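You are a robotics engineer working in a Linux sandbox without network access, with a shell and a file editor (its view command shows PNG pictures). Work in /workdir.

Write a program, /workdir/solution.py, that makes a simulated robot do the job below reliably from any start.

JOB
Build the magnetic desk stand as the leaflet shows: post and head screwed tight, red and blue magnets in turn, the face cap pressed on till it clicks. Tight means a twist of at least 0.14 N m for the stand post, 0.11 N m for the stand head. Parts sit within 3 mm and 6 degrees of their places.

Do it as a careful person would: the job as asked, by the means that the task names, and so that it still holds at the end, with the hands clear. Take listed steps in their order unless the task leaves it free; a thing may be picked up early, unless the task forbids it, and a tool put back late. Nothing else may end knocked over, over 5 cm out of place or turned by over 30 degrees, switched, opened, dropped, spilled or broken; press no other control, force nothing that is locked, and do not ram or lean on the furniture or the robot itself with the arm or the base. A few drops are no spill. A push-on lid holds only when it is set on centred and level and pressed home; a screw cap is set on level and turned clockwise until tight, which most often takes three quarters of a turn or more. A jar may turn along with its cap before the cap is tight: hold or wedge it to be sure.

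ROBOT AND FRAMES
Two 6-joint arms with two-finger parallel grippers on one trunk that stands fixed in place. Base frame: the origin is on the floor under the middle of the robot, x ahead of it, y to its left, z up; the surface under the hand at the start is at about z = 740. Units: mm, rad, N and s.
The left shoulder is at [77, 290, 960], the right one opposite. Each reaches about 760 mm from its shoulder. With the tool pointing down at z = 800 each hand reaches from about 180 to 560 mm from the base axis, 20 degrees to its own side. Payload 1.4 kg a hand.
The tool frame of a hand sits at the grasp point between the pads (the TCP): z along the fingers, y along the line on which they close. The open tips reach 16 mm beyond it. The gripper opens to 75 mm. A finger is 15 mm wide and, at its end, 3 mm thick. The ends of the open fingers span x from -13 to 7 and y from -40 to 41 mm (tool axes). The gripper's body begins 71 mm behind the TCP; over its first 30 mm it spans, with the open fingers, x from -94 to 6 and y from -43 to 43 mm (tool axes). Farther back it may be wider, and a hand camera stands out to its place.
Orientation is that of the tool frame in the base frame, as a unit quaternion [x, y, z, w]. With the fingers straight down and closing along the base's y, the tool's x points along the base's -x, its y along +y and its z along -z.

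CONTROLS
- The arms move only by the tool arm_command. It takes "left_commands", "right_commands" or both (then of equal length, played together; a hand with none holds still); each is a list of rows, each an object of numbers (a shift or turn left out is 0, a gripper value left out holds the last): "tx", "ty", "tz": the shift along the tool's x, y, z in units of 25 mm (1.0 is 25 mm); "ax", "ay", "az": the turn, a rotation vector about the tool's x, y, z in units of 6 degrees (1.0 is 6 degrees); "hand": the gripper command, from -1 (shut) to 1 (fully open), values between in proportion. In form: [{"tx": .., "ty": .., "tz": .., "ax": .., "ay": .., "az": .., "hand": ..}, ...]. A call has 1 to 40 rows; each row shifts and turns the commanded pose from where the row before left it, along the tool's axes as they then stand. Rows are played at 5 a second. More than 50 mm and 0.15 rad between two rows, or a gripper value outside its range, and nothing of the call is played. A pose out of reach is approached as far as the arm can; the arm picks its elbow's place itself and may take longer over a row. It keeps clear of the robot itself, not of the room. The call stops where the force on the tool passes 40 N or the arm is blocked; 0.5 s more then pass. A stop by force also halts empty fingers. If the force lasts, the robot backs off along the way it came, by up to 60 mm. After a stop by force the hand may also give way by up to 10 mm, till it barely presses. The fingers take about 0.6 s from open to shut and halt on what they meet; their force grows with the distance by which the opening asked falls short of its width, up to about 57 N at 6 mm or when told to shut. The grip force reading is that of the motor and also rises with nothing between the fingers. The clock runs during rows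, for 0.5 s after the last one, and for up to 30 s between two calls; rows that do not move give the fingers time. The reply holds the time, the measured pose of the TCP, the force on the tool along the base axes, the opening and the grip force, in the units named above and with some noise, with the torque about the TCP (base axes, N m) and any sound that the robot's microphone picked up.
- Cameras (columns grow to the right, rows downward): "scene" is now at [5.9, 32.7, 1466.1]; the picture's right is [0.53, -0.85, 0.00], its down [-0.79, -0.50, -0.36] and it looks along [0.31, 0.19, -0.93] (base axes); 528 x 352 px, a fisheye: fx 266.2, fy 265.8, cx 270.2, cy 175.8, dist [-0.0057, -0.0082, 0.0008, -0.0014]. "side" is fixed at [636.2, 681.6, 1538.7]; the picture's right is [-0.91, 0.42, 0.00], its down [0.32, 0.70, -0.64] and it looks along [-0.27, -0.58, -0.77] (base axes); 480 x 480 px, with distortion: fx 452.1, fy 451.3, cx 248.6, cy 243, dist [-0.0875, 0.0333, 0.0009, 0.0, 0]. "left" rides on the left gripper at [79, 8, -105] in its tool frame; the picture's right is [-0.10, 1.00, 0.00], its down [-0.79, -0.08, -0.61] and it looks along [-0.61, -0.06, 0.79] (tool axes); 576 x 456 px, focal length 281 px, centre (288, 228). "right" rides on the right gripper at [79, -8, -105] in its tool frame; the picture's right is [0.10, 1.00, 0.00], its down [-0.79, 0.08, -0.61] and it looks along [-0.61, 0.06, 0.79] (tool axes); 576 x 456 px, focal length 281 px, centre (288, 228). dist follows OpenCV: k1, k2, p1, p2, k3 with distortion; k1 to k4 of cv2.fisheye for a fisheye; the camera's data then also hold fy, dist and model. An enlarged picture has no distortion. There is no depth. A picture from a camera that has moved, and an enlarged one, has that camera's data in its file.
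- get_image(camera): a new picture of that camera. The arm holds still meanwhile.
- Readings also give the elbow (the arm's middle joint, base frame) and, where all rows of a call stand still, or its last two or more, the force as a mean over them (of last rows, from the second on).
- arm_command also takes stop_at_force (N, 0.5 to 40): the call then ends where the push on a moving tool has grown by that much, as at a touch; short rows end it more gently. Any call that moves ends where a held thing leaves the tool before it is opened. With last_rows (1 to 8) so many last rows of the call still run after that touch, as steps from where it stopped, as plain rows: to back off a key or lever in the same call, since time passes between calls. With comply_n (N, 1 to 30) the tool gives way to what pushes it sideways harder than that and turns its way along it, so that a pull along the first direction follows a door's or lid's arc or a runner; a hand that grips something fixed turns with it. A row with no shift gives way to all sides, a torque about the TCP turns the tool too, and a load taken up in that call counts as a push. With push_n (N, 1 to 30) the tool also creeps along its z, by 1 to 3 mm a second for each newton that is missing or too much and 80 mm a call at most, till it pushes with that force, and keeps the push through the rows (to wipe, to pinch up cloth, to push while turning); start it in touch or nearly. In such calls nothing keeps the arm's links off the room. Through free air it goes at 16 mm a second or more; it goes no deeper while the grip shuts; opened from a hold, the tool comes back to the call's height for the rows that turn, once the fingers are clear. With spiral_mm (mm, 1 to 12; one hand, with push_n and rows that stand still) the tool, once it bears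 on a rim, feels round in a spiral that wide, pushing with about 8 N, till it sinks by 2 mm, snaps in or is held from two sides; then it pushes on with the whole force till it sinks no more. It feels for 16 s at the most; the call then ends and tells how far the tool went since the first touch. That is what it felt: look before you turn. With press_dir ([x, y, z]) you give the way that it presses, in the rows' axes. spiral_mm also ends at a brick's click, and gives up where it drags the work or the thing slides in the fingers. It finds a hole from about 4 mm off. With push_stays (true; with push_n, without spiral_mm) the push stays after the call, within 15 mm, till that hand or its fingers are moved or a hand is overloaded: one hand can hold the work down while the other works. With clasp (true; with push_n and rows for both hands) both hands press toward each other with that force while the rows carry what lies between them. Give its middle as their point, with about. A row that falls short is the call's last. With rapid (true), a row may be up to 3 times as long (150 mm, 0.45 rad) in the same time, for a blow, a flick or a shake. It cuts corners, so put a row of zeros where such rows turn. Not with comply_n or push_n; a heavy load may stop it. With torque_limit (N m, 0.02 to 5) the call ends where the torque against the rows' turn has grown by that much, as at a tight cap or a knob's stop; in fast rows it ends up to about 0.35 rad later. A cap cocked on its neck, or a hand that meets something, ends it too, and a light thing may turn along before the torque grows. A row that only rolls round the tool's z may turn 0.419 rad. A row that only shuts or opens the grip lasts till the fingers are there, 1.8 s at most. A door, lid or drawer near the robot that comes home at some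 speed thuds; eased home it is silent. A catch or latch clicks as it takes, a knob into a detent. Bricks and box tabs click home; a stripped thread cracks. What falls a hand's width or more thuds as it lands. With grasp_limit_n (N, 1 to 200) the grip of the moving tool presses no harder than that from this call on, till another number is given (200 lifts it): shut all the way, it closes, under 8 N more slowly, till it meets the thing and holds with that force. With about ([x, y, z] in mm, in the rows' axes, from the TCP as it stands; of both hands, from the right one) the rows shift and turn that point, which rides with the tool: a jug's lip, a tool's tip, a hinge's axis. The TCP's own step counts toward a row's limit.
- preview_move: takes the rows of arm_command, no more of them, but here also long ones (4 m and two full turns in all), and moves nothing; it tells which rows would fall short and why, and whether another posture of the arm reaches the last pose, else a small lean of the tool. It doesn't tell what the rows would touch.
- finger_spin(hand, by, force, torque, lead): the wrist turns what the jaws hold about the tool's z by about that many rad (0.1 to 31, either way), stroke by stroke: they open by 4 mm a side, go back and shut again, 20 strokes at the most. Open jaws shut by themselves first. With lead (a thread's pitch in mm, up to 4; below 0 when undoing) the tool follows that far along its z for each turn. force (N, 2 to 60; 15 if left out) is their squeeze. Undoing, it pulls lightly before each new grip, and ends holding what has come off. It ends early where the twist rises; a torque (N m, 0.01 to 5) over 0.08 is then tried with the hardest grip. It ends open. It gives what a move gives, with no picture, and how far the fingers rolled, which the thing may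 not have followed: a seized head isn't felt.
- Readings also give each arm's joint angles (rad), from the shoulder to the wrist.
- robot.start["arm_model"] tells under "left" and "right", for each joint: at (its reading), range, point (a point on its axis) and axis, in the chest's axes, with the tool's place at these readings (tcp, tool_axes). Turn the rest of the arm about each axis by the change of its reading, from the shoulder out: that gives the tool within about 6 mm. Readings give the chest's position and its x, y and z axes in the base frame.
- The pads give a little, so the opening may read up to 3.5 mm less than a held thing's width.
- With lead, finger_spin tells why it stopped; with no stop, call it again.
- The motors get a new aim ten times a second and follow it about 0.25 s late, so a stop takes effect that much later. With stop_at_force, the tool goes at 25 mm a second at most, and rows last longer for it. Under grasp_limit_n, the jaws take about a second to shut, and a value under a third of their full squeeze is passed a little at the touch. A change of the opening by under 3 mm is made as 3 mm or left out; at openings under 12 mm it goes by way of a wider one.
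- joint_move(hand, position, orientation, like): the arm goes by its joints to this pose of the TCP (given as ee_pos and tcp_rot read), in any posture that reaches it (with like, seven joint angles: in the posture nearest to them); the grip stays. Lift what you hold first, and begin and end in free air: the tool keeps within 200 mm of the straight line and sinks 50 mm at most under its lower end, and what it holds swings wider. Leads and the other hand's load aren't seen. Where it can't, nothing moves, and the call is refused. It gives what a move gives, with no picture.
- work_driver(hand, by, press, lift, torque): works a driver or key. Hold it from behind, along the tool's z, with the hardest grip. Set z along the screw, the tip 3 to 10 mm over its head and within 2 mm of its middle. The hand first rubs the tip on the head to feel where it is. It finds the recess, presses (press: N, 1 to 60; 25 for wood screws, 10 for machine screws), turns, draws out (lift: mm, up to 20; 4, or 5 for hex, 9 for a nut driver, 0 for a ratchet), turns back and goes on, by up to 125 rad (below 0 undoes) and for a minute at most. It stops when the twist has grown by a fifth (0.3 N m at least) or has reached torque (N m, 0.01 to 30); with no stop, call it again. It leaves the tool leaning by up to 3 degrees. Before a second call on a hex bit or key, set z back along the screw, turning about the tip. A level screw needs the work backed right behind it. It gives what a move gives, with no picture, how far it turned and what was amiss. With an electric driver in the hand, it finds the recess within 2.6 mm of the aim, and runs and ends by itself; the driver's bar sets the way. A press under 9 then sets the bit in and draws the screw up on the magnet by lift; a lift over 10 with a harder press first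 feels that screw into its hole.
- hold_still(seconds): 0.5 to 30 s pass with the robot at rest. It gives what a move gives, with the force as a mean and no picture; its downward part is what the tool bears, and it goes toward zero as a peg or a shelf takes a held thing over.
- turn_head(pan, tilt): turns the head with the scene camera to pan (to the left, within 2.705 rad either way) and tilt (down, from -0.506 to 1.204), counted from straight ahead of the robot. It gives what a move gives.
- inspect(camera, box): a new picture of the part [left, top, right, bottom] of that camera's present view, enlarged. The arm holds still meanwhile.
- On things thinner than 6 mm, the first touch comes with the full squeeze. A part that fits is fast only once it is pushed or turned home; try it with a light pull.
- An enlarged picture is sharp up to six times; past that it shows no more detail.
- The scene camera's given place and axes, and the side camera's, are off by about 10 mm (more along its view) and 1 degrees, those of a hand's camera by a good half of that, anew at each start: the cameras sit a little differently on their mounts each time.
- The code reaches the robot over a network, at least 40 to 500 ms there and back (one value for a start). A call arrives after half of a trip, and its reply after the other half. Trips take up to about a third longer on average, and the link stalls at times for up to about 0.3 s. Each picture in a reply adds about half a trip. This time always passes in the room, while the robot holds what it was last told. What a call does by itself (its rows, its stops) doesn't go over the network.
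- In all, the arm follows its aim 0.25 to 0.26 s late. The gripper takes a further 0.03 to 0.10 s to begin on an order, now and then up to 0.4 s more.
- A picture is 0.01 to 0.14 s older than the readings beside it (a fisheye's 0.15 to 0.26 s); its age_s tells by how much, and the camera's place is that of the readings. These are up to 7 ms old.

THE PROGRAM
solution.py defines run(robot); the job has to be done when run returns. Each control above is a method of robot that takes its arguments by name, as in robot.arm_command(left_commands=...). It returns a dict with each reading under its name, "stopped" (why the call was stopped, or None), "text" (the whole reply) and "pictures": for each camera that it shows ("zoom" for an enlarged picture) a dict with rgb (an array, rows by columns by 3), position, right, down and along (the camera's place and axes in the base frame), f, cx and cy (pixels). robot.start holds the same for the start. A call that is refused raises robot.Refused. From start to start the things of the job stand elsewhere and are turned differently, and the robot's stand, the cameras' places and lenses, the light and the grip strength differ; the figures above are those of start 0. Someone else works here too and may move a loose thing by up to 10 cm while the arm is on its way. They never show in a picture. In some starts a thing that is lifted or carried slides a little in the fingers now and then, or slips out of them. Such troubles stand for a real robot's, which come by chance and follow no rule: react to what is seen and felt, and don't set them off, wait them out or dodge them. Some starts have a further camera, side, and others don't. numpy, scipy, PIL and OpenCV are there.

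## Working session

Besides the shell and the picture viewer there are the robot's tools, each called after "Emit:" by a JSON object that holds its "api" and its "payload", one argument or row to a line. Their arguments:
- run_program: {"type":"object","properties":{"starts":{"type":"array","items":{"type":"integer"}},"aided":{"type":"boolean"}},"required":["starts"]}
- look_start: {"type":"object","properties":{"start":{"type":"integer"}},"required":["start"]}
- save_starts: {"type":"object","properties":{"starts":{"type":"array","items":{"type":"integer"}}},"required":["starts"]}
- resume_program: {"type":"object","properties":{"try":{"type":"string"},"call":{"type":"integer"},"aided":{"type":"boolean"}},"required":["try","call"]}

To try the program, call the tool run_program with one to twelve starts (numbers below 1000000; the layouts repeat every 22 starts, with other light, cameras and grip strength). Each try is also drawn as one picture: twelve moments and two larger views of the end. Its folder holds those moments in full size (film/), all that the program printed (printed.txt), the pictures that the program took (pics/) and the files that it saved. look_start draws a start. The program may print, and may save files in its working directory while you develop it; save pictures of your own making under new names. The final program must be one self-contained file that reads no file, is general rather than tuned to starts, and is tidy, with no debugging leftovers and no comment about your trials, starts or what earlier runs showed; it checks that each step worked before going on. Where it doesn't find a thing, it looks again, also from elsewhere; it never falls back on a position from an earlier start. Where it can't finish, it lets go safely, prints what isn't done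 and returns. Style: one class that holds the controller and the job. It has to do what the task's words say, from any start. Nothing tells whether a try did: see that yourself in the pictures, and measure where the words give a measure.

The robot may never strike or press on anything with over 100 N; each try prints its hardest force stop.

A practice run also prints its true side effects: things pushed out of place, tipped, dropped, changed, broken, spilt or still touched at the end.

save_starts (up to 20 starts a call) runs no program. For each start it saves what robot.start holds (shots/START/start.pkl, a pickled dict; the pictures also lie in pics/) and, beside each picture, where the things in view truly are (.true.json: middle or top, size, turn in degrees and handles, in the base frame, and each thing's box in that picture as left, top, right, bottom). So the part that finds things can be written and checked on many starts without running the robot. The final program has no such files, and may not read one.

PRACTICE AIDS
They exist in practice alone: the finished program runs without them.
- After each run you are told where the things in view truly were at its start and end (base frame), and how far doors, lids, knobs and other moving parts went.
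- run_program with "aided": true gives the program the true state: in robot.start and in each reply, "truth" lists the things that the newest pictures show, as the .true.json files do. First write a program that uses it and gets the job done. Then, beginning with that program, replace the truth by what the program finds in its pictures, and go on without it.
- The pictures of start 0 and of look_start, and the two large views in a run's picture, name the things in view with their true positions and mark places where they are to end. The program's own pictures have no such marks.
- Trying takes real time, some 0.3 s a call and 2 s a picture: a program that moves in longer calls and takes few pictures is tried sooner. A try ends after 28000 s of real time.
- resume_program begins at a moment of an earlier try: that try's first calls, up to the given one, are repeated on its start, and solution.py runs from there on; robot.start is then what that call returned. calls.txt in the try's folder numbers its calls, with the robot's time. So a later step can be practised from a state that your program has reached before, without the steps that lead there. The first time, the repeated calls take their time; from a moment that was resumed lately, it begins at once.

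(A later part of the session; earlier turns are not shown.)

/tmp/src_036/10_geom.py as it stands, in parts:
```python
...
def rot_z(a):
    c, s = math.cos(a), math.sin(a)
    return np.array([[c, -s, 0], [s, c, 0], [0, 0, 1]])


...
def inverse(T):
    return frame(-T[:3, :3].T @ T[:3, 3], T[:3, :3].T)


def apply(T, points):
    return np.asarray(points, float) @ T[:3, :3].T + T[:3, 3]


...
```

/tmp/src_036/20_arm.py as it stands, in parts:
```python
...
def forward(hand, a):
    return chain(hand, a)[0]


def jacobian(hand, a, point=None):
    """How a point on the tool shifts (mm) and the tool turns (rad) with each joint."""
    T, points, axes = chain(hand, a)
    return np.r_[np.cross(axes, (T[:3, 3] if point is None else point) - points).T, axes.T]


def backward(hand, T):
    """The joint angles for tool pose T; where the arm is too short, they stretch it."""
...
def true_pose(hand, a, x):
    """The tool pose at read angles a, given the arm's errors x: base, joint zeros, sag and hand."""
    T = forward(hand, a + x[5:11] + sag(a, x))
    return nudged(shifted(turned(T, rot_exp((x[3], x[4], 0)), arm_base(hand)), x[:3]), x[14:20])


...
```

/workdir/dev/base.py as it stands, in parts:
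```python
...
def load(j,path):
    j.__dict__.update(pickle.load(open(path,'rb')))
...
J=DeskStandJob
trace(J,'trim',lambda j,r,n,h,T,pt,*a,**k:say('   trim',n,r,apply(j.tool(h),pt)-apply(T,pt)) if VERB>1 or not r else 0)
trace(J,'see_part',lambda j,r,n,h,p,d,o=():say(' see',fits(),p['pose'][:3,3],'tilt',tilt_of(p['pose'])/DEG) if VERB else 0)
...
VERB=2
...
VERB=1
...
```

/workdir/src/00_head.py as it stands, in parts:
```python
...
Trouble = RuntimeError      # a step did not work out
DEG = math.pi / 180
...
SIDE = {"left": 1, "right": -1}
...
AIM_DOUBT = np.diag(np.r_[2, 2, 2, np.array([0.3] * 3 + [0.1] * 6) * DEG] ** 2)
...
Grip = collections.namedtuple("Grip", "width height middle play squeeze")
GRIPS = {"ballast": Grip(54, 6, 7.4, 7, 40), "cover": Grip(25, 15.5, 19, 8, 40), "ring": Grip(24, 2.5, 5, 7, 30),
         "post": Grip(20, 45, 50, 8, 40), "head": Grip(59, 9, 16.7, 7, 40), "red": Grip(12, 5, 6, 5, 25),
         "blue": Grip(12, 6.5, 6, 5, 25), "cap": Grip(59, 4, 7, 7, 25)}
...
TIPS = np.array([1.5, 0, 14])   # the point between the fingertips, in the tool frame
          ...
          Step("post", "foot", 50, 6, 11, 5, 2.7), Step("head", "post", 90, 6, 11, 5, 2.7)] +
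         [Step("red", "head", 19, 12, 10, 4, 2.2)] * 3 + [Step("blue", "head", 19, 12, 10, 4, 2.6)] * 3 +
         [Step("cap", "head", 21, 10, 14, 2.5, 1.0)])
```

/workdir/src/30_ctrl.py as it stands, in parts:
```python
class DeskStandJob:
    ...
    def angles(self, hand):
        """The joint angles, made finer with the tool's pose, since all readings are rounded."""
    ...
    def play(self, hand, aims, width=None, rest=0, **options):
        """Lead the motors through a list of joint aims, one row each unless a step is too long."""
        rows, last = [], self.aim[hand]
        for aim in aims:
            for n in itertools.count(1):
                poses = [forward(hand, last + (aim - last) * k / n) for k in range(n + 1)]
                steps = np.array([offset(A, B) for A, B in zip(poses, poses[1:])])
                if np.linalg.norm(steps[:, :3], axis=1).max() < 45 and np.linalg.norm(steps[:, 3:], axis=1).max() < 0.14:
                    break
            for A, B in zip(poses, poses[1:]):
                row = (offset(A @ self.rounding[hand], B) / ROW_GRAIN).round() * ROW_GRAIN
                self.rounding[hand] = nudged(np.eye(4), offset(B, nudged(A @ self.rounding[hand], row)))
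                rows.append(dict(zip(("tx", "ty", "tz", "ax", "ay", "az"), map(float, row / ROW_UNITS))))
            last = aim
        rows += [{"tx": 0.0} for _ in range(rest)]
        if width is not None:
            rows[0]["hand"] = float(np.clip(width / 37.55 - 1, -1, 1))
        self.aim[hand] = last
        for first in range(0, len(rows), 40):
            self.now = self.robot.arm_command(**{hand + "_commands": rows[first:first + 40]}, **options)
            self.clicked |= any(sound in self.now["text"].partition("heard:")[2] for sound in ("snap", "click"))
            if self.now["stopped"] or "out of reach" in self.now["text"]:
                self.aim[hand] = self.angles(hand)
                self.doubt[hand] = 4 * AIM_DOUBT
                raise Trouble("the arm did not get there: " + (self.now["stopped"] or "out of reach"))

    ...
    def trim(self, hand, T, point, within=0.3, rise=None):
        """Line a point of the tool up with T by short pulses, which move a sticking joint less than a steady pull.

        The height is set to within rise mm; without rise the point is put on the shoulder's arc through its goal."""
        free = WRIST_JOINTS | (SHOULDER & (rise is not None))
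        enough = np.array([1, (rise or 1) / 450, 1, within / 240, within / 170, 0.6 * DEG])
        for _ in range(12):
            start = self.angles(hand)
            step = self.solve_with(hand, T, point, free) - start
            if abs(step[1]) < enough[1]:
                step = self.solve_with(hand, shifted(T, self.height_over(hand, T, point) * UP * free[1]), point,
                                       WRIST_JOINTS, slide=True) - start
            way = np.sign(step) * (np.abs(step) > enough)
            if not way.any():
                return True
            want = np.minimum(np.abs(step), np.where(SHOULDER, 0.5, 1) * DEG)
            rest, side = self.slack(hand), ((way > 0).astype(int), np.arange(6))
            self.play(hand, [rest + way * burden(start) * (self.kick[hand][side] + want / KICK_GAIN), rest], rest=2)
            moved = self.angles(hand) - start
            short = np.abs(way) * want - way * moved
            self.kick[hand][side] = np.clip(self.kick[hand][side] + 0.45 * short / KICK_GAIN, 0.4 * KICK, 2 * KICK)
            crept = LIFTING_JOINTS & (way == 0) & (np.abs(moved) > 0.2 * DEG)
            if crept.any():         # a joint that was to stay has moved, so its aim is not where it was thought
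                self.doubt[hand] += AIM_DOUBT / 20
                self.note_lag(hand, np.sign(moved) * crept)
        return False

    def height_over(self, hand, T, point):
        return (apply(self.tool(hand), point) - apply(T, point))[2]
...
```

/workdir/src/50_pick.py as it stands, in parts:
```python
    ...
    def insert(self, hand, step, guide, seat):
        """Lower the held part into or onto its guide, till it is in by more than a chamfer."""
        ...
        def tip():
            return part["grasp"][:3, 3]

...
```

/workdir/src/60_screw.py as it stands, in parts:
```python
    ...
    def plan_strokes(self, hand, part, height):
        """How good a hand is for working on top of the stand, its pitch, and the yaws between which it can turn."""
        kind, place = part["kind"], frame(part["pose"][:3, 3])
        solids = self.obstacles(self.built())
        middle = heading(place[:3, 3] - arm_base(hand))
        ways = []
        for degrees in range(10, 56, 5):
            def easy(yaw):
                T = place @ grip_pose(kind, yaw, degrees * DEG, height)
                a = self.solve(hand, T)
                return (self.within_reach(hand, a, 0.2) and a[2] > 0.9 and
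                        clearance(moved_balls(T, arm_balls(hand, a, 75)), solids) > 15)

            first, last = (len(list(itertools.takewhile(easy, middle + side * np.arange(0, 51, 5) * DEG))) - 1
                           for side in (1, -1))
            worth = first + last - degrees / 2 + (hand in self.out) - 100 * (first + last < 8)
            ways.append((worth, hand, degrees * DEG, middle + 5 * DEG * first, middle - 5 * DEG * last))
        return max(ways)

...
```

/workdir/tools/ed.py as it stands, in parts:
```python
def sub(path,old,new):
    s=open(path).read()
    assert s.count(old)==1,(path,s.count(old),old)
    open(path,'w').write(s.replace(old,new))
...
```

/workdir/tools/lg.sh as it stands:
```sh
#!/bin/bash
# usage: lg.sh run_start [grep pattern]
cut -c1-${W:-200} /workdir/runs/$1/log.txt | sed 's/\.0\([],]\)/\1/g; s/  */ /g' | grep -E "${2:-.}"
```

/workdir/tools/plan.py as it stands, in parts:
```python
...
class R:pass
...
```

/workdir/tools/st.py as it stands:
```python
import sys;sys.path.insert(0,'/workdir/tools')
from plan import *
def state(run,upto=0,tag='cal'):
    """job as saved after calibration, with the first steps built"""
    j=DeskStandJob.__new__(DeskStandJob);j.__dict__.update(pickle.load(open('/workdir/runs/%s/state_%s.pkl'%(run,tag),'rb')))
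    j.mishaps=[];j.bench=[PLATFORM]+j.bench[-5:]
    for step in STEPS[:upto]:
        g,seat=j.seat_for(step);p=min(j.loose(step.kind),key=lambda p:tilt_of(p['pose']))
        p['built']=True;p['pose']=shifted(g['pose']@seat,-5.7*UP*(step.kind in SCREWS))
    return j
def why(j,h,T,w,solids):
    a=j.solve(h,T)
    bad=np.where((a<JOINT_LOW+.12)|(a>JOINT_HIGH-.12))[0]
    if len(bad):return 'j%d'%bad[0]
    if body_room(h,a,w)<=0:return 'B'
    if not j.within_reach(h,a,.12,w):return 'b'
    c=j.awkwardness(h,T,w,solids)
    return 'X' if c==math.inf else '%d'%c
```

```bash
cd /workdir && cat > tools/walk4.py <<'E'
import sys,re;sys.path.insert(0,'/workdir/tools')
from st import *
run=sys.argv[1]
WR=pickle.load(open('/workdir/runs/%s/wr.pkl'%run,'rb'));S=pickle.load(open('/workdir/runs/%s/state_cal.pkl'%run,'rb'))
idx=[i for i,w in enumerate(WR) if w[3][2]>8]
groups=[i for i in idx if i-1 not in idx]
print('errors',(S['errors']['left'][3:14]/DEG).round(1),S['errors']['left'][14:17],S['errors']['left'][17:]/DEG)
for g in [groups[int(k)] for k in sys.argv[2:]]:
  for i in range(g-2,g+5):
    h,aim,a,F,M,_=WR[i];x=S['errors'][h];tau=jacobian(h,a).T@np.r_[np.array(F)/1000,M]
    T0=true_pose(h,WR[g-2][2],x);T=true_pose(h,a,x);A=true_pose(h,aim,x);R=rot_z(a[0])
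    print(i,'tip(rad,tan)',(R.T@(apply(T,TIPS)-apply(T0,TIPS))).round(1),'roll %.1f'%(T[2,1]/DEG),'aimtip',(R.T@(apply(A,TIPS)-apply(T0,TIPS))).round(1),'aimroll %.1f'%(A[2,1]/DEG),'F',(R.T@F).round(1),'M',(R.T@M).round(2))
E
python3 tools/walk4.py 037_start30 5 20 | sed 's/  */ /g'; python3 tools/walk4.py 037_start35 20 | sed 's/  */ /g';  python3 - <<'E'
import pickle,glob,numpy as np
for f in sorted(glob.glob('/workdir/runs/03[67]*/state_cal.pkl')):
    S=pickle.load(open(f,'rb'));print(f.split('/')[3],np.degrees(S['errors']['left'][3:11]).round(1),np.degrees(S['errors']['right'][3:11]).round(1))
E
```

```text
errors [ 0.2 0.1 -0.4 0.3 0.6 0.5 2.8 -1.6 -0.7 -0.6 0.5] [-2.21 -0.13 -1.5 ] [-0.21 -0.06 -0.02]
224 tip(rad,tan) [0. 0. 0.] roll 0.5 aimtip [4.5 2.3 3. ] aimroll -0.2 F [-0.6 0.5 -0.1] M [-0.01 -0. 0.01]
225 tip(rad,tan) [ 0.1 -0.1 0.1] roll 0.5 aimtip [1.9 1.8 2.7] aimroll 0.1 F [0.3 0. 0.9] M [0.04 0.08 0.02]
226 tip(rad,tan) [-1.8 0.2 -2.2] roll 0.8 aimtip [-39.9 8.6 -34.2] aimroll 5.5 F [ 3.7 -2.1 14.1] M [-0.09 0.05 0.05]
227 tip(rad,tan) [-1.7 0.6 -2.1] roll 0.6 aimtip [-30. 10.3 -30.3] aimroll 1.1 F [ 0.3 -2.5 10.9] M [-0.15 -0.17 0.04]
228 tip(rad,tan) [-0.6 -0. -2.2] roll 0.0 aimtip [-17. 0.9 -28.6] aimroll -3.4 F [-0.3 -1.9 13.8] M [ 0.15 -0.11 0.01]
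229 tip(rad,tan) [-0.3 0.3 -0.3] roll 0.2 aimtip [1.2 0.5 0.5] aimroll 0.4 F [-1.6 -1.7 2.5] M [ 0.2 -0.15 -0.03]
230 tip(rad,tan) [-0.1 0.1 -0.1] roll 0.2 aimtip [1.6 0.5 2.4] aimroll 0.5 F [ 1.1 -0.2 0.5] M [ 0.02 0.01 -0.02]
397 tip(rad,tan) [0. 0. 0.] roll 1.0 aimtip [ 4.8 -0.2 2.9] aimroll -0.3 F [0.2 0.2 0.1] M [ 0. 0.02 -0.01]
398 tip(rad,tan) [ 0.7 -0.2 -0. ] roll 0.8 aimtip [1.5 1.1 2.7] aimroll 0.6 F [-0.4 0.3 0.3] M [0.06 0.09 0. ]
399 tip(rad,tan) [-1.1 -0.1 -2.4] roll 1.4 aimtip [-36.6 7.2 -33.9] aimroll 5.4 F [ 1.9 -2. 14.1] M [ 0.26 -0.04 0.02]
400 tip(rad,tan) [-0.5 0.2 -2.4] roll 1.2 aimtip [-26.7 11.1 -30.4] aimroll 1.2 F [-0.8 -3.9 10. ] M [ 0.05 -0.32 0.07]
401 tip(rad,tan) [ 0.6 0.6 -2.2] roll 0.2 aimtip [-12.7 2.6 -29.2] aimroll -3.5 F [-3.8 -2.8 12.2] M [ 0.27 -0.35 0.08]
402 tip(rad,tan) [ 1.1 0.6 -0.2] roll 0.3 aimtip [2.1 2.3 0.5] aimroll 0.5 F [-1.7 -1.4 3.7] M [ 0.2 -0.23 0.01]
403 tip(rad,tan) [ 1.1 0.9 -0.2] roll 0.4 aimtip [2.5 2.2 2.5] aimroll 0.7 F [-1.6 -0.5 -1.1] M [-0. 0.01 0.04]
errors [ 0.6 0.1 -0.2 0.2 0.5 2.1 -2.6 4.7 -0.2 -0.2 0.5] [-2.86 -0.18 -1.24] [0.21 0.22 0.13]
412 tip(rad,tan) [0. 0. 0.] roll -0.3 aimtip [-0. -0.5 -7.4] aimroll 0.9 F [-4.5 0.5 -0.7] M [-0.04 -0.05 -0.04]
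413 tip(rad,tan) [0.7 0.1 1.3] roll -0.3 aimtip [ 1.3 -3.3 3.3] aimroll -0.6 F [ 0.8 -0.5 0.2] M [0.07 0.1 0.01]
414 tip(rad,tan) [ 1.3 -1.9 -2. ] roll -0.4 aimtip [-31.7 -9.3 -45.8] aimroll -0.0 F [ 3.2 1.2 13.4] M [0.14 0.26 0.05]
415 tip(rad,tan) [ 0.1 -3. -3.7] roll -0.7 aimtip [-41.2 -5.7 -63.1] aimroll -5.4 F [-4.8 1. 13.1] M [ 0.09 -0.31 0.09]
416 tip(rad,tan) [-0.7 -4.1 -3.7] roll -0.7 aimtip [-35.4 -2. -61.7] aimroll -9.4 F [-2.5 0.8 13.9] M [0.02 0.19 0.06]
417 tip(rad,tan) [ 0.8 -3. 0.4] roll -0.2 aimtip [ 0.7 -1.6 -0.3] aimroll -0.3 F [-2.6 -0.7 -0.3] M [ 0.06 -0.01 0.03]
418 tip(rad,tan) [ 0.9 -3. 0.7] roll -0.2 aimtip [ 2.1 -1.6 3.8] aimroll 0.2 F [-1. 0.1 -0.5] M [ 0. -0.03 0.05]
036_start10 [ 0.8 -0.2  0.4  0.1  1.2  3.3 -2.5 -1.7] [-0.7 -0.4 -1.1  0.   1.   3.2  1.6 -0.8]
036_start24 [ 0.4  0.1  0.1  0.1  1.1  4.  -0.3  5.4] [-0.8 -0.3 -1.1  0.   0.1  0.1  4.2 -0.7]
036_start27 [ 0.6 -0.   0.6  0.3  0.8  0.5 -0.   1.2] [-0.7 -0.5  0.8  0.3  0.8 -1.2 -1.6  0.6]
036_start36 [ 0.7 -0.1 -0.9 -0.1  0.9 -0.6 -0.3 -1.4] [-1.1 -0.2 -0.8  0.2  0.5  2.2 -0.2  1.1]
036_start37 [ 0.6 -0.1  0.8 -0.2  0.9 -0.9 -2.3 -5.9] [-0.5 -0.5  0.1 -1.5  2.2 -7.7  0.8 -2.9]
037_start28 [ 0.5 -0.1  0.2 -0.4  0.9 -0.2 -0.7  2.4] [-0.9 -0.2 -0.6 -1.3 -0.2 -3.8  0.5  2.1]
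037_start30 [ 0.2  0.1 -0.4  0.3  0.6  0.5  2.8 -1.6] [-0.5 -0.4 -0.2  0.   1.  -0.4 -1.1  1.6]
037_start33 [ 0.6  0.2  0.5 -0.3  0.7 -1.8 -0.4 -0.6] [-0.5 -0.5 -0.1  0.3  0.6 -2.8  2.   0.2]
037_start35 [ 0.6  0.1 -0.2  0.2  0.5  2.1 -2.6  4.7] [-0.6 -0.4 -1.1  0.3  0.2  1.8  0.2 -1.5]
037_start38 [ 0.3 -0.4  0.2  0.2  1.7  4.4 -0.6 -1. ] [-0.8 -0.3 -0.3  0.1  1.5 -0.9  1.5  2.3]
```

```bash
cd /workdir && sed -i 's/for degrees in range(10, 56, 5):/for degrees in range(15, 56, 5):/' src/60_screw.py && W=210 tools/lg.sh 037_start33 | sed -n '/BUILT 5/,/BUILT 9/p' | grep -v 'steer miss' | cut -c1-190
```

```text
BUILT 5 head # 685
 see v100 red 0.80 red 0.56 red 0.34 [316.06 66.61 751.85] tilt 0.06
 see v101 red 0.75 [316.03 66.3 751.89] tilt 0.10
PICK red left cost 11.99 pitch 15 lean 0 at [316. 65. 752.] calls 8 open 10.80 grasp [ 3.87 -0. 22.57] # 697
 watch v102 red 0.80 stand 0.87 head 0.87 guide [ 0.07 -0.1 -1.07] held [-3.34 -3.12 26.24 -1.39 -1.67 -0.41] grasp [ 3.47 0.07 22.66]
 watch v103 red 0.74 stand 0.87 head 0.88 guide [ 0.01 -0.05 -0.61] held [ 0.34 -1.08 9.95 -0.47 -0.39 0.05] grasp [ 3.48 0.08 22.74]
 watch v104 red 0.65 stand 0.86 head 0.86 guide [ 0. 0. -1.43] held [0.1 0.16 3.72 0.24 0.11 0.13] grasp [ 3.48 0.06 22.77]
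 wiggle 1 red sank 3.4 of 2.0 [-3, 2.7, 3.6]
 watch v105 red 0.69 stand 0.85 head 0.86 guide [ 0.04 0.01 -1.81] held [-0.47 0.07 0.77 0.27 0.38 0.09] grasp [ 3.22 0.04 22.66]
 release red z 146.9 [-2.6, 2.2, 2]
SITS True red v106 stand 0.86 head 0.86 red 0.75 [-0.05 -0.2 0.42 0.25 -0.08 0. ] foot [454.57 10.22] 2.62 []
BUILT 6 red # 717
 see v107 red 0.85 [ 283.26 -193.9 752.09] tilt 0.10
 see v108 red 0.77 [ 282.93 -193.42 751.99] tilt 0.16
PICK red left cost 12.39 pitch 20 lean 0 at [ 282. -193. 752.] calls 8 open 10.80 grasp [ 4.58 0. 22.26] # 728
 watch v109 red 0.76 stand 0.82 head 0.86 guide [-0.01 0.07 -0.14] held [ 1.18 4.2 26.44 -1.1 -1.41 0.22] grasp [ 3.47 0. 21.79]
 watch v110 red 0.73 stand 0.81 head 0.84 guide [ 0. -0. -0.57] held [ 1.55 0.03 13.54 -1.1 -0.41 -0.11] grasp [ 3.52 0.01 21.67]
 watch v111 red 0.68 stand 0.77 head 0.80 guide [-0.03 0.04 -1.21] held [-0.2 0.18 1.58 -0.46 0.92 -0.27] grasp [ 3.49 0.02 21.64]
 release red z 148.1 [-1.1, 1.2, 0.8]
SITS True red v112 stand 0.78 head 0.85 red 0.71 [-0.44 -0.2 0.31 0.08 -0.05 -0. ] foot [452.71 8.55] 2.34 []
BUILT 7 red # 742
 see v113 red 0.84 [ 373.15 -263.63 751.83] tilt 0.09
 trim 12 False [-5.98 22.86 2.64]
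 see v114 red 0.81 [ 373.99 -266.93 751.8 ] tilt 0.14
 trim 12 False [ 2.73 12.49 7.17]
TROUBLE the fingers did not close on the red v114 red 0.81
STOCK v116 cap(574,-274)t17 red(378,-270) blue(420,-243) blue(365,-130) blue(313,-264) # 786
 see v117 red 0.85 [ 378.41 -270.14 751.87] tilt 0.06
 trim 12 False [-1.67 9.6 0.18]
TROUBLE the red is not where it was v118 red 0.34
STOCK v120 cap(574,-273)t17 red(378,-269) blue(365,-130) blue(420,-242) blue(313,-263) # 815
 see v121 red 0.84 [ 378.5 -269.58 751.86] tilt 0.09
 trim 12 False [-1.85 15.03 2.27]
 see v122 red 0.83 [ 378.93 -270.33 751.85] tilt 0.09
 trim 12 False [-2.21 16.11 -0.02]
TROUBLE the fingers did not close on the red v122 red 0.83
STOCK v124 cap(574,-273)t17 red(385,-263) blue(420,-243) blue(365,-130) blue(313,-263) # 857
 see v125 red 0.82 [ 385.41 -263.69 751.9 ] tilt 0.05
 trim 12 False [-1.94 7.82 1.75]
 see v126 red 0.81 [ 385.5 -264.69 751.88] tilt 0.14
 trim 12 False [-0.91 4.94 6.42]
TROUBLE the fingers did not close on the red v126 red 0.81
STOCK v128 cap(544,5)t15 red(388,-264) blue(365,-130) blue(420,-243) blue(313,-263) # 899
 see v129 red 0.83 red 0.53 [ 387.94 -264.27 751.81] tilt 0.05
 trim 12 False [-0.87 4.3 1.74]
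 see v130 red 0.84 [ 388.01 -264.58 751.98] tilt 0.04
 trim 12 False [-0.23 4.61 0.32]
PICK red right cost 15.96 pitch 15 lean 0 at [ 388. -265. 752.] calls 29 open 10.80 grasp [ 9.25 -0. 20.92] # 931
 watch v131 red 0.84 stand 0.81 head 0.89 guide [ 0. 0.05 -0.73] held [-9.83 -0.33 32.6 0.71 0.49 0.8 ] grasp [ 8.7 0.02 20.95]
 trim 12 False [-1.44 4.76 11.79]
 watch v132 red 0.81 stand 0.79 head 0.88 guide [-0.03 -0.08 -0.12] held [-1.26 5.23 15.07 0.3 0.11 0.42] grasp [ 8.59 -0.06 21.11]
 trim 12 False [-1.68 4.95 11.16]
 watch v133 red 0.74 stand 0.78 head 0.86 guide [-0.03 -0.03 -1.08] held [-2.99 5.15 5.28 -0.32 0.92 0.59] grasp [ 8.5 -0.08 21.18]
 wiggle 8 red sank 0.6 of 3.6 [-2.7, -2.9, 2.5]
 trim 12 False [-4.03 7.85 14. ]
 watch v134 red 0.82 stand 0.75 head 0.88 guide [ 0.01 -0.02 -0.33] held [-4.16 9.28 17.61 2.39 -1.12 0.86] grasp [ 7.7 -0.1 21.04]
 trim 12 False [-3.23 9.38 13.87]
 watch v135 red 0.64 stand 0.70 head 0.86 guide [-0.01 -0.02 -0.97] held [-5.24 8.74 4.99 1.49 0.19 0.91] grasp [ 7.64 -0.09 21.09]
 wiggle 8 red sank 0.4 of 3.3 [1.5, 1.9, 5.2]
 trim 12 False [-3.5 6.57 13.19]
 watch v136 red 0.83 stand 0.79 head 0.88 guide [-0. -0.03 -0.16] held [-3.67 6.62 16.46 1.43 -0.46 0.59] grasp [ 7.41 -0.1 21.07]
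 trim 12 False [-4.51 8.06 11.83]
 watch v137 red 0.68 stand 0.73 head 0.85 guide [ 0.02 -0.01 -0.91] held [-6.21 7.49 4.74 1.26 1.12 0.8 ] grasp [ 7.44 -0.09 21.05]
 wiggle 8 red sank 0.4 of 3.0 [-1.6, -1.5, 2.2]
TROUBLE the red does not go in v137 red 0.68 stand 0.73 head 0.85
 release red z -1.8 [-0.2, -1.3, 1.4]
SETDOWN right [311.38 -17.68 752. ] # 1052
STOCK v139 cap(575,-273)t16 red(308,-11) blue(420,-242) blue(365,-130) blue(313,-263) # 1061
 see v140 red 0.81 red 0.57 [308.86 -11.41 751.9 ] tilt 0.04
 see v141 red 0.74 [309.66 -11.73 751.9 ] tilt 0.12
PICK red left cost 13.40 pitch 20 lean 0 at [309. -12. 752.] calls 7 open 10.50 grasp [ 5.16 -0. 22.94] # 1071
 watch v142 red 0.83 stand 0.72 head 0.83 guide [ 0.09 -0.08 -0.99] held [-3.84 0.21 25.64 -1.02 -1.6 -0.79] grasp [ 4.87 -0.04 22.89]
 watch v143 red 0.81 stand 0.70 head 0.84 guide [ 0.03 0. -0.52] held [ 2.11 -0.04 12.89 -0.5 -1.51 -0.03] grasp [ 4.85 -0.01 22.92]
 watch v144 red 0.70 stand 0.65 head 0.83 guide [-0.01 0.01 -1.3 ] held [-0.13 -0. 0.41 -0.09 0.37 -0.15] grasp [ 4.83 0.02 22.94]
 release red z 147.0 [-0.9, 1.3, 1.7]
SITS True red v145 stand 0.69 head 0.83 red 0.79 [ 0.03 -0.12 0.3 0.1 -0.11 0. ] foot [452.6 8.8] 2.54 []
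BUILT 8 red # 1095
 see v146 red 0.79 red 0.42 [ 366.56 -130.19 751.93] tilt 0.08
 see v147 red 0.75 [ 366.44 -130.53 752.03] tilt 0.09
PICK blue left cost 21.09 pitch 20 lean 0 at [ 365. -130. 752.] calls 8 open 10.80 grasp [ 4.78 0. 23.21] # 1106
 watch v148 red 0.82 stand 0.75 head 0.86 guide [ 0.07 -0.06 -0.97] held [-0.48 -2.48 26.56 -1.49 -1.56 -0.57] grasp [ 4.75 0.07 23.25]
 watch v149 red 0.71 stand 0.73 head 0.84 guide [-0.01 -0.04 -0.35] held [-1.17 -1.26 11.85 -0.27 -0.1 -0.51] grasp [ 4.77 0.06 23.24]
 watch v150 red 0.66 stand 0.69 head 0.82 guide [-0.06 -0.06 -1.38] held [ 0.23 0.22 3.3 0.81 0.15 -0.35] grasp [ 4.75 0.07 23.23]
 wiggle 1 blue sank 3.0 of 1.6 [-1.6, 1.3, 3.1]
 watch v151 red 0.61 stand 0.68 head 0.81 guide [-0.01 -0.05 -1.55] held [-0.18 0.27 0.54 0.85 0.23 -0.32] grasp [ 4.6 0.02 23.15]
 release blue z 146.8 [-3.1, 1.8, 2]
SITS True blue v152 stand 0.70 head 0.83 red 0.72 [ 0.05 -0.14 0.42 -0.43 0.14 -0. ] foot [454.53 11.64] 2.63 []
BUILT 9 blue # 1124
```

```bash
cd /workdir && cat > tools/t1.py <<'E'
import sys,re;sys.path.insert(0,'/workdir/tools')
from st import *
WR=pickle.load(open('/workdir/runs/037_start33/wr.pkl','rb'))
R=[i for i,w in enumerate(WR) if w[0]=='right']
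gap=max(range(len(R)-1),key=lambda k:R[k+1]-R[k]);print(R[gap],R[gap+1])
_,aim,a,*_=WR[R[gap]];print('parked aim-a',((aim-a)/DEG).round(1))
D=forward('right',a)@inverse(forward('right',aim))
for i in R[gap+1:gap+9]+R[gap+40:gap+200:22]:
    _,aim,a,*_=WR[i];print(i,((aim-a)/DEG).round(1),((backward('right',D@forward('right',aim))-a)/DEG).round(1))
E
python3 tools/t1.py; W=210 tools/lg.sh 037_start33 'steer miss' | head -12; grep -h 'left the tool' runs/037_start33/log.txt | head -1
```

```text
24 622
parked aim-a [-0.4 -1.1  1.  -0.9 -0.4  0.6]
622 [ 0.9 -0.5  1.5 -1.6 -2.3  1.9] [ 0.6 -0.5  0.7 -0.7 -0.9  0.8]
623 [-0.7  1.9  0.7 -2.2 -2.   0.6] [ 0.1  1.2  0.7 -1.2 -1.   0.6]
624 [-1.2  1.5 -0.2 -1.7 -1.8 -0.3] [-0.3  0.8 -0.1 -0.8 -0.8 -0.2]
625 [-1.1 -0.2 -0.2  0.2 -0.3 -0. ] [-0.4 -0.9 -0.3  1.1  0.7  0. ]
626 [-1.2 -0.2 -0.3  0.4 -0.4 -0. ] [-0.4 -0.9 -0.3  1.3  0.7 -0. ]
627 [-1.2 -0.3 -0.2 -0.3 -0.5  0. ] [-0.4 -1.  -0.2  0.7  0.6  0. ]
628 [-1.2 -0.4 -0.2  0.1 -0.4 -0. ] [-0.4 -1.1 -0.2  1.   0.7  0. ]
629 [-1.1 -0.6 -0.2  0.4 -0.2 -0. ] [-0.3 -1.3 -0.2  1.3  0.9  0. ]
661 [-1.  -0.3 -0.2 -0.  -0.1  0. ] [-0.2 -0.9 -0.2  0.9  1.  -0. ]
683 [-0.6 -0.3 -0.2 -0.1 -0.6  0. ] [ 0.2 -0.9 -0.2  0.8  0.5 -0.1]
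705 [-0.8 -0.3 -0.2 -0.2 -0.6  0.1] [ 0.  -1.  -0.1  0.7  0.5  0.1]
727 [-1.  -0.2 -0.3 -0.  -0.2 -0.3] [-0.2 -0.9 -0.2  0.8  0.9 -0.2]
749 [-0.8 -0.3 -0.2 -0.   0.1  0. ] [-0.  -0.9 -0.2  0.9  1.1 -0.2]
771 [-0.8 -0.3 -0.2 -0.  -0.  -0. ] [ 0.1 -0.9 -0.1  0.8  1.1 -0.2]
793 [-0.5 -0.3 -0.3  0.  -0.1  0. ] [ 0.1 -0.9 -0.7  0.8  1.  -0.1]
815 [-0.7 -0.3 -0.2 -0.  -0.  -0. ] [-0.1 -0.9 -0.7  0.8  1.1 -0.1]
 steer miss [ 0.74 -0.88 -0. 0.91 1.93 0.07] at [ 0.13 0.36 2.3 0.27 -0.06 0.13] # 761
  !call 85 arm_command stopped in row 9 (left hand): the held thing left the tool; the commanded pose is now the measured one ['stopped in row 9 (left hand): the held thing left the tool; the commanded pose is now the measured one']
```

```bash
cd /workdir && grep -H 'trim 12 False' runs/03[4-7]*/log.txt | grep -v 037_start33 | sed 's/runs.//; s/.log.txt: *trim 12 False//' | tr '\n' ';' | sed 's/  */ /g'; echo; grep -h 'out of reach' runs/*/log.txt | cut -c1-330 | tail -3; W=210 tools/lg.sh 037_start35 | sed -n '/BUILT 6/,/BUILT 8/p' | grep -v 'steer miss' | cut -c1-170 | head -32
```

```text
034_start10 [ 1.56 -1.62 7.99];034_start12 [-5.14 3.17 6.68];034_start6 [ 1.77 -0.13 2.67];035_start2 [-0.34 -0.16 0.87];035_start20 [-0.18 1.3 0.28];035_start20 [0.53 0.02 2.81];035_start20 [1.14 0.27 5.22];035_start20 [ 2.79 -1.52 5.13];035_start5 [0.45 0.61 1.37];036_start10 [ 2.14 -1.44 3.77];036_start24 [ 0.74 -0.49 0.77];036_start24 [ 1.68 -0.19 0.6 ];036_start27 [ 0.51 -0.1 1.66];036_start27 [ 1.4 -0.77 2.04];036_start36 [0.27 0.52 5.27];036_start36 [ 5.77 -2.21 15.09];036_start36 [ 2.26 -1.32 15.85];036_start36 [ 4.25 -1.75 17.46];036_start36 [-2.87 -1.2 15.8 ];036_start36 [1.42 2.04 2.78];036_start37 [-0.82 -0.38 3.11];036_start37 [ 0.02 -0.76 15.8 ];036_start37 [ 3.13 -1.4 14.7 ];036_start37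 [ 1.45 -2.8 13.88];036_start37 [ 2.3 -0.86 14.9 ];036_start37 [ 3.4 -0.01 2.24];037_start28 [ 1.45 -1.2 1.79];037_start28 [ 1.47 -1.66 2.55];037_start28 [ 0.43 -1.15 10.77];037_start28 [4.17 1.2 4.27];037_start28 [0.71 0.2 0.28];037_start28 [1.34 0.63 1.75];037_start30 [0.3 0.32 0.07];037_start35 [ 1.38 -0.16 9.48];037_start38 [0.62 0.79 6.49];037_start38 [-0.52 -0.95 -0.65];
  !call 291 arm_command None ['left hand out of reach, approached as far as the arm can: row 1 (row 1: joint 1, 4 at its end (1 is at the shoulder); short by 32.0 mm and 0.087 rad)']
  !call 292 arm_command None ['left hand out of reach, approached as far as the arm can: row 1 (row 1: joint 1, 4 at its end (1 is at the shoulder); short by 36.0 mm and 0.122 rad)']
  !call 293 arm_command None ['left hand out of reach, approached as far as the arm can: row 1 (row 1: joint 1, 4 at its end (1 is at the shoulder); short by 14.0 mm and 0.087 rad)']
BUILT 6 red # 675
 see v104 red 0.78 [601.74 -52.58 751.99] tilt 0.10
 see v105 red 0.76 [601.26 -52.94 751.82] tilt 0.17
PICK red right cost 22.76 pitch 35 lean 0 at [602. -51. 752.] calls 11 open 10.60 grasp [ 7.58 0. 22.51] # 691
 watch v106 red 0.73 stand 0.79 head 0.80 guide [ 0.04 0.09 -0.49] held [-1.9 3.09 30.02 1.56 -1.71 0.47] grasp [ 6.41 0.02 22.19]
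 watch v107 red 0.69 stand 0.74 head 0.76 guide [-0.08 -0.03 0.98] held [ 0.44 0.61 17.39 0.5 -0.99 0.02] grasp [ 6.46 0. 22.22]
 watch v108 red 0.73 stand 0.68 head 0.69 guide [-0.02 0.02 -0.66] held [ 0.13 0.14 3.05 -0. -0.31 0.13] grasp [ 6.37 0.03 22.18]
 wiggle 1 red sank 2.8 of 1.6 [0.4, 0.3, 4.6]
 watch v109 red 0.75 stand 0.67 head 0.69 guide [ 0.06 0.1 -0.89] held [-0.56 -0.66 0.58 0.25 -0.57 0.23] grasp [ 6.31 0.02 22.15]
 release red z 148.4 [-0.4, -0.1, 0.8]
SITS True red v110 stand 0.75 head 0.76 red 0.69 [ 0.03 -0.04 0.44 -0.17 0.02 0. ] foot [511.57 110.98] -4.10 []
BUILT 7 red # 718
 see v111 red 0.79 [614.79 -22.89 752.07] tilt 0.12
 see v112 red 0.75 [614.24 -23.01 751.88] tilt 0.14
PICK red right cost 26.57 pitch 45 lean 0 at [615. -22. 752.] calls 9 open 10.60 grasp [ 8.64 -0. 20.3 ] # 730
 watch v113 red 0.69 stand 0.74 head 0.76 guide [-0.06 -0.02 0.36] held [ 0.15 3.01 29.18 1.57 -1.75 0.05] grasp [ 6.97 -0.05 19.9 ]
 watch v114 red 0.71 stand 0.62 head 0.64 guide [-0.08 -0.08 1.62] held [-0.42 0.53 7.64 -0.02 -0.49 -0.28] grasp [ 6.93 -0.04 19.96]
 watch v115 red 0.75 stand 0.60 head 0.63 guide [-0.02 -0.03 0.14] held [-0.45 0.38 2.87 -0.19 -0.23 -0.29] grasp [ 6.96 0. 19.96]
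 wiggle 2 red sank 1.7 of 1.6 [-5, -2.9, 2.5]
 watch v116 red 0.75 stand 0.61 head 0.63 guide [ 0.03 -0.04 -1.11] held [-0.2 0.03 2.38 -0.12 -0.19 -0.29] grasp [ 6.99 0.03 19.96]
 wiggle 8 red sank -0.2 of 1.6 [-1.5, -1, 4.7]
 watch v117 red 0.68 stand 0.63 head 0.67 guide [0.04 0.02 0.38] held [ 0.08 -0.32 11.7 0.6 -0.36 -0.47] grasp [ 6.97 0.05 20.06]
 watch v118 red 0.75 stand 0.60 head 0.65 guide [0.02 0.02 0.14] held [-0.79 -0.63 2.45 0.01 0.5 -0.32] grasp [ 7.01 0.05 20.08]
 wiggle 8 red sank 1.0 of 1.6 [0.1, 0.3, 3.1]
 watch v119 red 0.73 stand 0.59 head 0.64 guide [ 0.14 0.16 -0.83] held [ 0.39 0.07 2.38 0.17 0.11 -0.71] grasp [ 7.01 0.06 20.08]
 wiggle 8 red sank 0.1 of 1.6 [-2.8, -2.2, 4.5]
 watch v120 red 0.67 stand 0.67 head 0.70 guide [0.02 0.02 0.05] held [-0.01 -0.05 15.36 0.36 -0.48 -0.5 ] grasp [ 6.94 0.02 20.14]
 watch v121 red 0.72 stand 0.59 head 0.64 guide [ 0.03 0.03 -0.05] held [ 0.05 0.97 3.26 -0.01 0.25 -0.33] grasp [ 6.96 0.06 20.15]
 wiggle 1 red sank 2.0 of 1.6 [-2.8, -3.4, 2.9]
 watch v122 red 0.72 stand 0.59 head 0.63 guide [ 0.06 0.01 -1.06] held [-0.32 0.23 2.3 -0.19 0.4 -0.34] grasp [ 6.95 0.06 20.15]
 wiggle 8 red sank 0.3 of 1.6 [-1.1, -2.1, 4.3]
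 watch v123 red 0.73 stand 0.59 head 0.64 guide [ 0.15 0.17 -1.35] held [ 0.48 0.18 2.28 0.09 0.28 -0.48] grasp [ 6.95 0.07 20.15]
```

```bash
cd /workdir && python3 - <<'E'
import sys;sys.path.insert(0,'tools')
from ed import *
sub('src/30_ctrl.py','''                self.aim[hand] = self.angles(hand)
                self.doubt[hand] = 4 * AIM_DOUBT
''','''                for each in SIDE if self.now["stopped"] else [hand]:        # a stop resets the aims of both arms
                    self.aim[each], self.rounding[each] = self.angles(each), np.eye(4)
                    self.doubt[each] = AIM_DOUBT * (4 if each == hand else 1)
''')
sub('src/30_ctrl.py','''                return True
            want''','''                return
            want''')
sub('src/30_ctrl.py','''        return False

    def height_over''','''        if np.abs(step[:5]).max() > 1.1 * DEG:
            self.doubt[hand] += 4 * AIM_DOUBT
            raise Trouble("the hand cannot be lined up")

    def height_over''')
sub('src/00_head.py','"red": Grip(12, 5, 6, 5, 25)','"red": Grip(12, 6.5, 6, 5, 25)')
sub('src/00_head.py','10, 4, 2.2)','10, 4, 2.6)')
sub('dev/base.py',"if VERB>1 or not r else 0)","if VERB>1 or n>11 else 0)")
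E
W=210 tools/lg.sh 037_start33 | sed -n '/BUILT 9/,$p' | grep -v 'steer miss' | cut -c1-150 | grep -v watch | head -32; W=130 tools/lg.sh 037_start28 'PICK'; W=130 tools/lg.sh 037_start35 'PICK (blue|cap)';python3 tools/wg.py 037
```

```text
BUILT 9 blue # 1124
 see v153 red 0.76 red 0.44 [ 314.31 -265.02 752.17] tilt 0.08
 see v154 red 0.70 [ 314.38 -264.08 752.15] tilt 0.10
PICK blue left cost 27.73 pitch 35 lean 0 at [ 313. -264. 752.] calls 17 open 10.50 grasp [ 8.5 -0. 22.24] # 1145
 !call 1146 arm_command stopped in row 10 (left hand): the held thing left the tool; the commanded pose is now the measured one ['heard: thud', 'stopp
TROUBLE the arm did not get there: stopped in row 10 (left hand): the held thing left the tool; the commanded pose is now the measured one v154 red 0.
STOCK v156 cap(575,-273)t16 blue(420,-242) blue(297,-221) # 1155
 see v157 red 0.80 [ 297.2 -219.31 751.69] tilt 0.08
 see v158 red 0.69 [ 298.02 -222.01 752.04] tilt 0.16
PICK blue left cost 22.49 pitch 25 lean 0 at [ 297. -222. 752.] calls 13 open 10.80 grasp [ 6.12 -0. 22.56] # 1171
 wiggle 1 blue sank 2.1 of 1.6 [-1.6, 2.3, 3.1]
 release blue z 147.5 [-2.7, 2, 3.5]
SITS True blue v163 stand 0.61 head 0.77 red 0.71 [-0.45 -0.16 0.33 0.16 -0.27 0. ] foot [452.02 8.84] 2.54 []
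BUILT 10 blue # 1194
 see v164 red 0.83 [ 420.69 -244.14 751.89] tilt 0.02
 see v165 red 0.75 [ 420.73 -244.02 751.85] tilt 0.05
PICK blue right cost 22.59 pitch 20 lean 0 at [ 420. -243. 752.] calls 8 open 10.50 grasp [ 6.22 0. 23.19] # 1207
 wiggle 1 blue sank 3.3 of 1.9 [-1.6, -1.2, 4.4]
 release blue z 147.7 [-2.7, -3.2, 1.2]
SITS True blue v170 stand 0.68 head 0.83 red 0.75 [ 0.03 -0.07 0.57 -0.31 -0.22 0. ] foot [451.31 14.5 ] 3.26 []
BUILT 11 blue # 1235
 see v171 cap 0.78 [ 580.46 -274.88 748.11] tilt 16.58
 see v172 cap 0.70 [ 579.89 -274.9 748.15] tilt 16.70
PICK cap right cost 5.65 pitch 30 lean 0 at [ 576. -274. 749.] calls 14 open 57.50 grasp [ 5.99 0. 20.27] # 1253
 wiggle 5 cap sank 2.9 of 1.6 [-1.7, -1.6, 5.3]
 release cap z 148.4 [-0.5, -0.8, 1.4]
SITS True cap v177 stand 0.78 head 0.79 cap 0.79 [ 0.26 0.03 -0.17 -0.05 0.17 0.01] foot [452.56 13.61] 2.84 []
strokes 10.00 left [ 20. 13.92 -86.08]
strokes 8.50 right [ 25. 88.62 -11.38]
 !call 1288 arm_command None ['heard: snap']
PRESSED 13 [[-1.7, 1.2, 11.8], [-1.2, 1.2, 17.6], [-0.8, 1.1, 22.7]] v178 stand 0.76 head 0.79
BUILT 12 cap # 1290
PICK ballast left cost 12.98 pitch 30 lean 0 at [501. 238. 752.] calls 13 open 53.20 grasp [ 7.73 0. 23.2 ] # 75
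PICK ballast left cost 9.42 pitch 20 lean 0 at [436. 238. 752.] calls 12 open 53.50 grasp [ 4.42 0. 22.51] # 120
PICK cover left cost 7.68 pitch 25 lean 0 at [559. 451. 754.] calls 8 open 23.80 grasp [10.06 0. 32.76] # 151
PICK ring left cost 12.72 pitch 25 lean 0 at [457. 369. 751.] calls 7 open 22.40 grasp [ 4.28 -0. 19.5 ] # 183
PICK post left cost 3.72 pitch 25 lean 0 at [607. 238. 752.] calls 7 open 19.20 grasp [23.12 0. 56.71] # 217
PICK head left cost 11.14 pitch 40 lean 0 at [586. -21. 752.] calls 11 open 57.00 grasp [10.12 -0. 22.08] # 465
PICK red left cost 18.40 pitch 30 lean 0 at [449. -34. 752.] calls 14 open 10.80 grasp [ 6.68 -0. 22.03] # 678
PICK red left cost 24.04 pitch 40 lean 0 at [ 492. -163. 752.] calls 11 open 10.80 grasp [ 8.91 0. 21.06] # 713
PICK red left cost 32.37 pitch -45 lean 12 at [377. 159. 746.] calls 19 open 10.50 grasp [-3.69 -0. 21.1 ] # 759
PICK red left cost 16.13 pitch 30 lean 0 at [450. 382. 752.] calls 12 open 10.50 grasp [ 6.58 0. 21.3 ] # 782
PICK blue left cost 36.60 pitch 35 lean 0 at [ 432. -163. 752.] calls 10 open 10.80 grasp [ 7.82 0. 22.91] # 813
PICK blue left cost 29.69 pitch -40 lean 0 at [381. 48. 746.] calls 22 open 10.50 grasp [-2.98 -0. 22.86] # 865
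PICK blue left cost 24.86 pitch 30 lean 0 at [453. 386. 752.] calls 12 open 10.50 grasp [ 7.15 -0. 22.83] # 888
PICK blue right cost 29.14 pitch 45 lean 0 at [667. -89. 752.] calls 20 open 10.50 grasp [16.27 -0. 21.89] # 946
PICK blue left cost 30.14 pitch 35 lean 0 at [431. 184. 752.] calls 19 open 10.50 grasp [ 9.22 -0. 22.82] # 977
PICK cap right cost 101.49 pitch 65 lean 0 at [ 700. -187. 748.] calls 22 open 57.70 grasp [12.57 -0. 18.28] # 1023
PICK cap left cost 10.92 pitch 30 lean 0 at [433. -56. 752.] calls 13 open 57.70 grasp [ 5.25 0. 20.42] # 1048
PICK blue left cost 21.57 pitch 25 lean 0 at [474. -48. 752.] calls 9 open 10.60 grasp [ 5.89 -0. 22.78] # 875
PICK blue left cost 27.31 pitch 25 lean 0 at [ 378. -155. 752.] calls 8 open 10.90 grasp [ 5.86 -0. 22.96] # 907
PICK blue left cost 19.61 pitch 45 lean 0 at [646. 38. 740.] calls 14 open 10.60 grasp [ 9.38 0. 21.59] # 944
PICK blue left cost 19.61 pitch 20 lean 0 at [461. 291. 752.] calls 9 open 10.60 grasp [ 5.01 0. 23.48] # 964
PICK cap right cost 16.21 pitch 40 lean 0 at [ 575. -199. 752.] calls 9 open 57.40 grasp [ 6.86 0. 19.92] # 1003
== 037_start28
  ballast l p30: (1.2 -0.0|2.2) W1:3.7/4N (1.9 0.1|-1.4) 
  cover l p25: (-0.7 0.4|34.3) W3:24.4/0N (0.1 -0.5|9.6) 
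  ring l p25: (-0.6 0.3|16.9) W2:18.0/0N (-0.9 -0.3|-0.7) 
  post l p25: (-0.1 -0.4|4.7) W1:5.8/3N (-0.8 0.4|-0.7) 
  head l p40: (0.3 -1.2|5.1) W1:5.5/1N (0.3 -0.2|-0.2) 
  red l p30: (0.5 -0.3|3.5) W1:2.6/4N (-0.3 -0.1|1.2) 
  red l p30: (0.3 0.8|3.4) W1:1.8/3N (-0.3 0.0|1.7) 
  blue l p30: (-1.0 -0.9|3.5) W1:3.6/4N (-0.6 -0.4|0.5) 
  blue l p35: (-0.4 -0.3|3.5) W1:3.4/3N (-0.5 0.7|0.4) 
== 037_start30
  cover l p10: (-0.5 0.7|27.6) W3:13.3/0N (-1.0 -0.3|14.3) 
  ring l p10: (-1.1 0.2|15.4) W2:14.2/1N (-0.5 -0.5|1.0) 
  red l p30: (0.0 0.5|2.7) W1:2.3/5N (-0.2 0.5|0.5) 
  blue l p10: (0.1 1.0|3.1) W1:2.5/6N (-0.4 0.7|0.5) 
  cap r p40: (-0.2 -0.4|2.3) W1:3.2/3N (0.4 0.0|0.0) 
== 037_start33
   TROUBLE the arm did not get there: stopped in row
  cover l p10: (-0.8 0.1|26.6) W2:15.7/-1N (-0.8 -0.1|11.2) 
  ring l p10: (-0.7 0.7|13.1) W1:10.6/1N (-0.9 -0.0|2.6) 
  red l p15: (0.1 0.2|3.7) W1:3.4/4N (-0.5 0.1|0.8) 
   TROUBLE the fingers did not close on the red v114
   TROUBLE the red is not where it was v118 red 0.34
   TROUBLE the fingers did not close on the red v122
   TROUBLE the fingers did not close on the red v126
  red r p15: (-3.0 5.2|5.3) W8:0.6/2N (-4.2 9.3|17.6) (-5.2 8.7|5.0) W8:0.4/5N (-3.7 6.6|16.5) (-6.2 7.5|4.7) W8:0.4/2N TROUBLE the red does not go in v137 red 0.68 stand
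  blue l p20: (0.2 0.2|3.3) W1:3.0/3N (-0.2 0.3|0.5) 
  blue l p35: TROUBLE the arm did not get there: stopped in row
  blue l p25: (-0.5 -0.4|2.7) W1:2.1/3N (-0.6 -0.1|0.9) 
  blue r p20: (0.2 -0.1|4.0) W1:3.3/4N (-0.2 -0.5|0.9) 
  cap r p30: (-0.3 0.5|1.7) W5:2.9/5N (0.9 0.8|-0.9) 
== 037_start35
  ballast l p15: (0.4 -0.1|2.6) W1:5.8/2N (1.7 0.1|-2.7) 
   TROUBLE the ballast is not where it was v27 ballas
  cover l p15: (-0.4 0.5|29.5) W7:25.8/-0N (-4.5 2.3|7.8) 
  ring l p10: (-0.5 0.2|18.1) W2:18.6/1N (-1.1 0.3|-0.1) 
  red r p35: (0.1 0.1|3.0) W1:2.8/5N (-0.6 -0.7|0.6) 
  red r p45: (-0.5 0.4|2.9) W2:1.7/2N (-0.2 0.0|2.4) W8:-0.2/5N (0.1 -0.3|11.7) (-0.8 -0.6|2.5) W8:1.0/3N (0.4 0.1|2.4) W8:0.1/4N (-0.0 -0.1|15.4) (0.1 1.0|3.3) W1:2.0/3N (-0.3 0.2|2.3) W8:0.3/4N (0.5 0.2|2.3) W8:-0.7/7N TROUBLE the red does not go in v123 red 0.73 stand
  blue l p25: (-0.9 -0.3|3.7) W1:3.1/2N (0.4 0.6|0.6) 
  blue l p20: (-0.6 -0.0|4.0) W1:3.7/3N (-1.9 0.6|1.2) 
  cap r p40: (-0.0 0.6|2.7) W1:5.3/3N (0.6 0.8|-1.5) 
== 037_start38
  cover l p10: (-0.9 0.7|28.8) W2:14.5/-1N (-0.9 -0.0|14.4) 
  ring l p-5: (-0.4 -0.4|15.9) W2:16.6/1N (0.2 -1.3|-0.6) 
   TROUBLE the head is not where it was v73 head 0.08
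  red r p10: (-0.8 0.1|3.5) W1:2.5/2N (0.0 -0.5|1.1) 
  blue l p20: (-0.2 -0.0|3.2) W1:2.5/4N (-0.3 -0.0|0.6) 
  blue r p20: (0.2 0.2|3.4) W1:3.4/3N (0.0 -0.2|0.6) 
  cap r p10: (-0.7 0.2|1.5) W4:2.9/5N (0.6 0.4|-1.3) 
```

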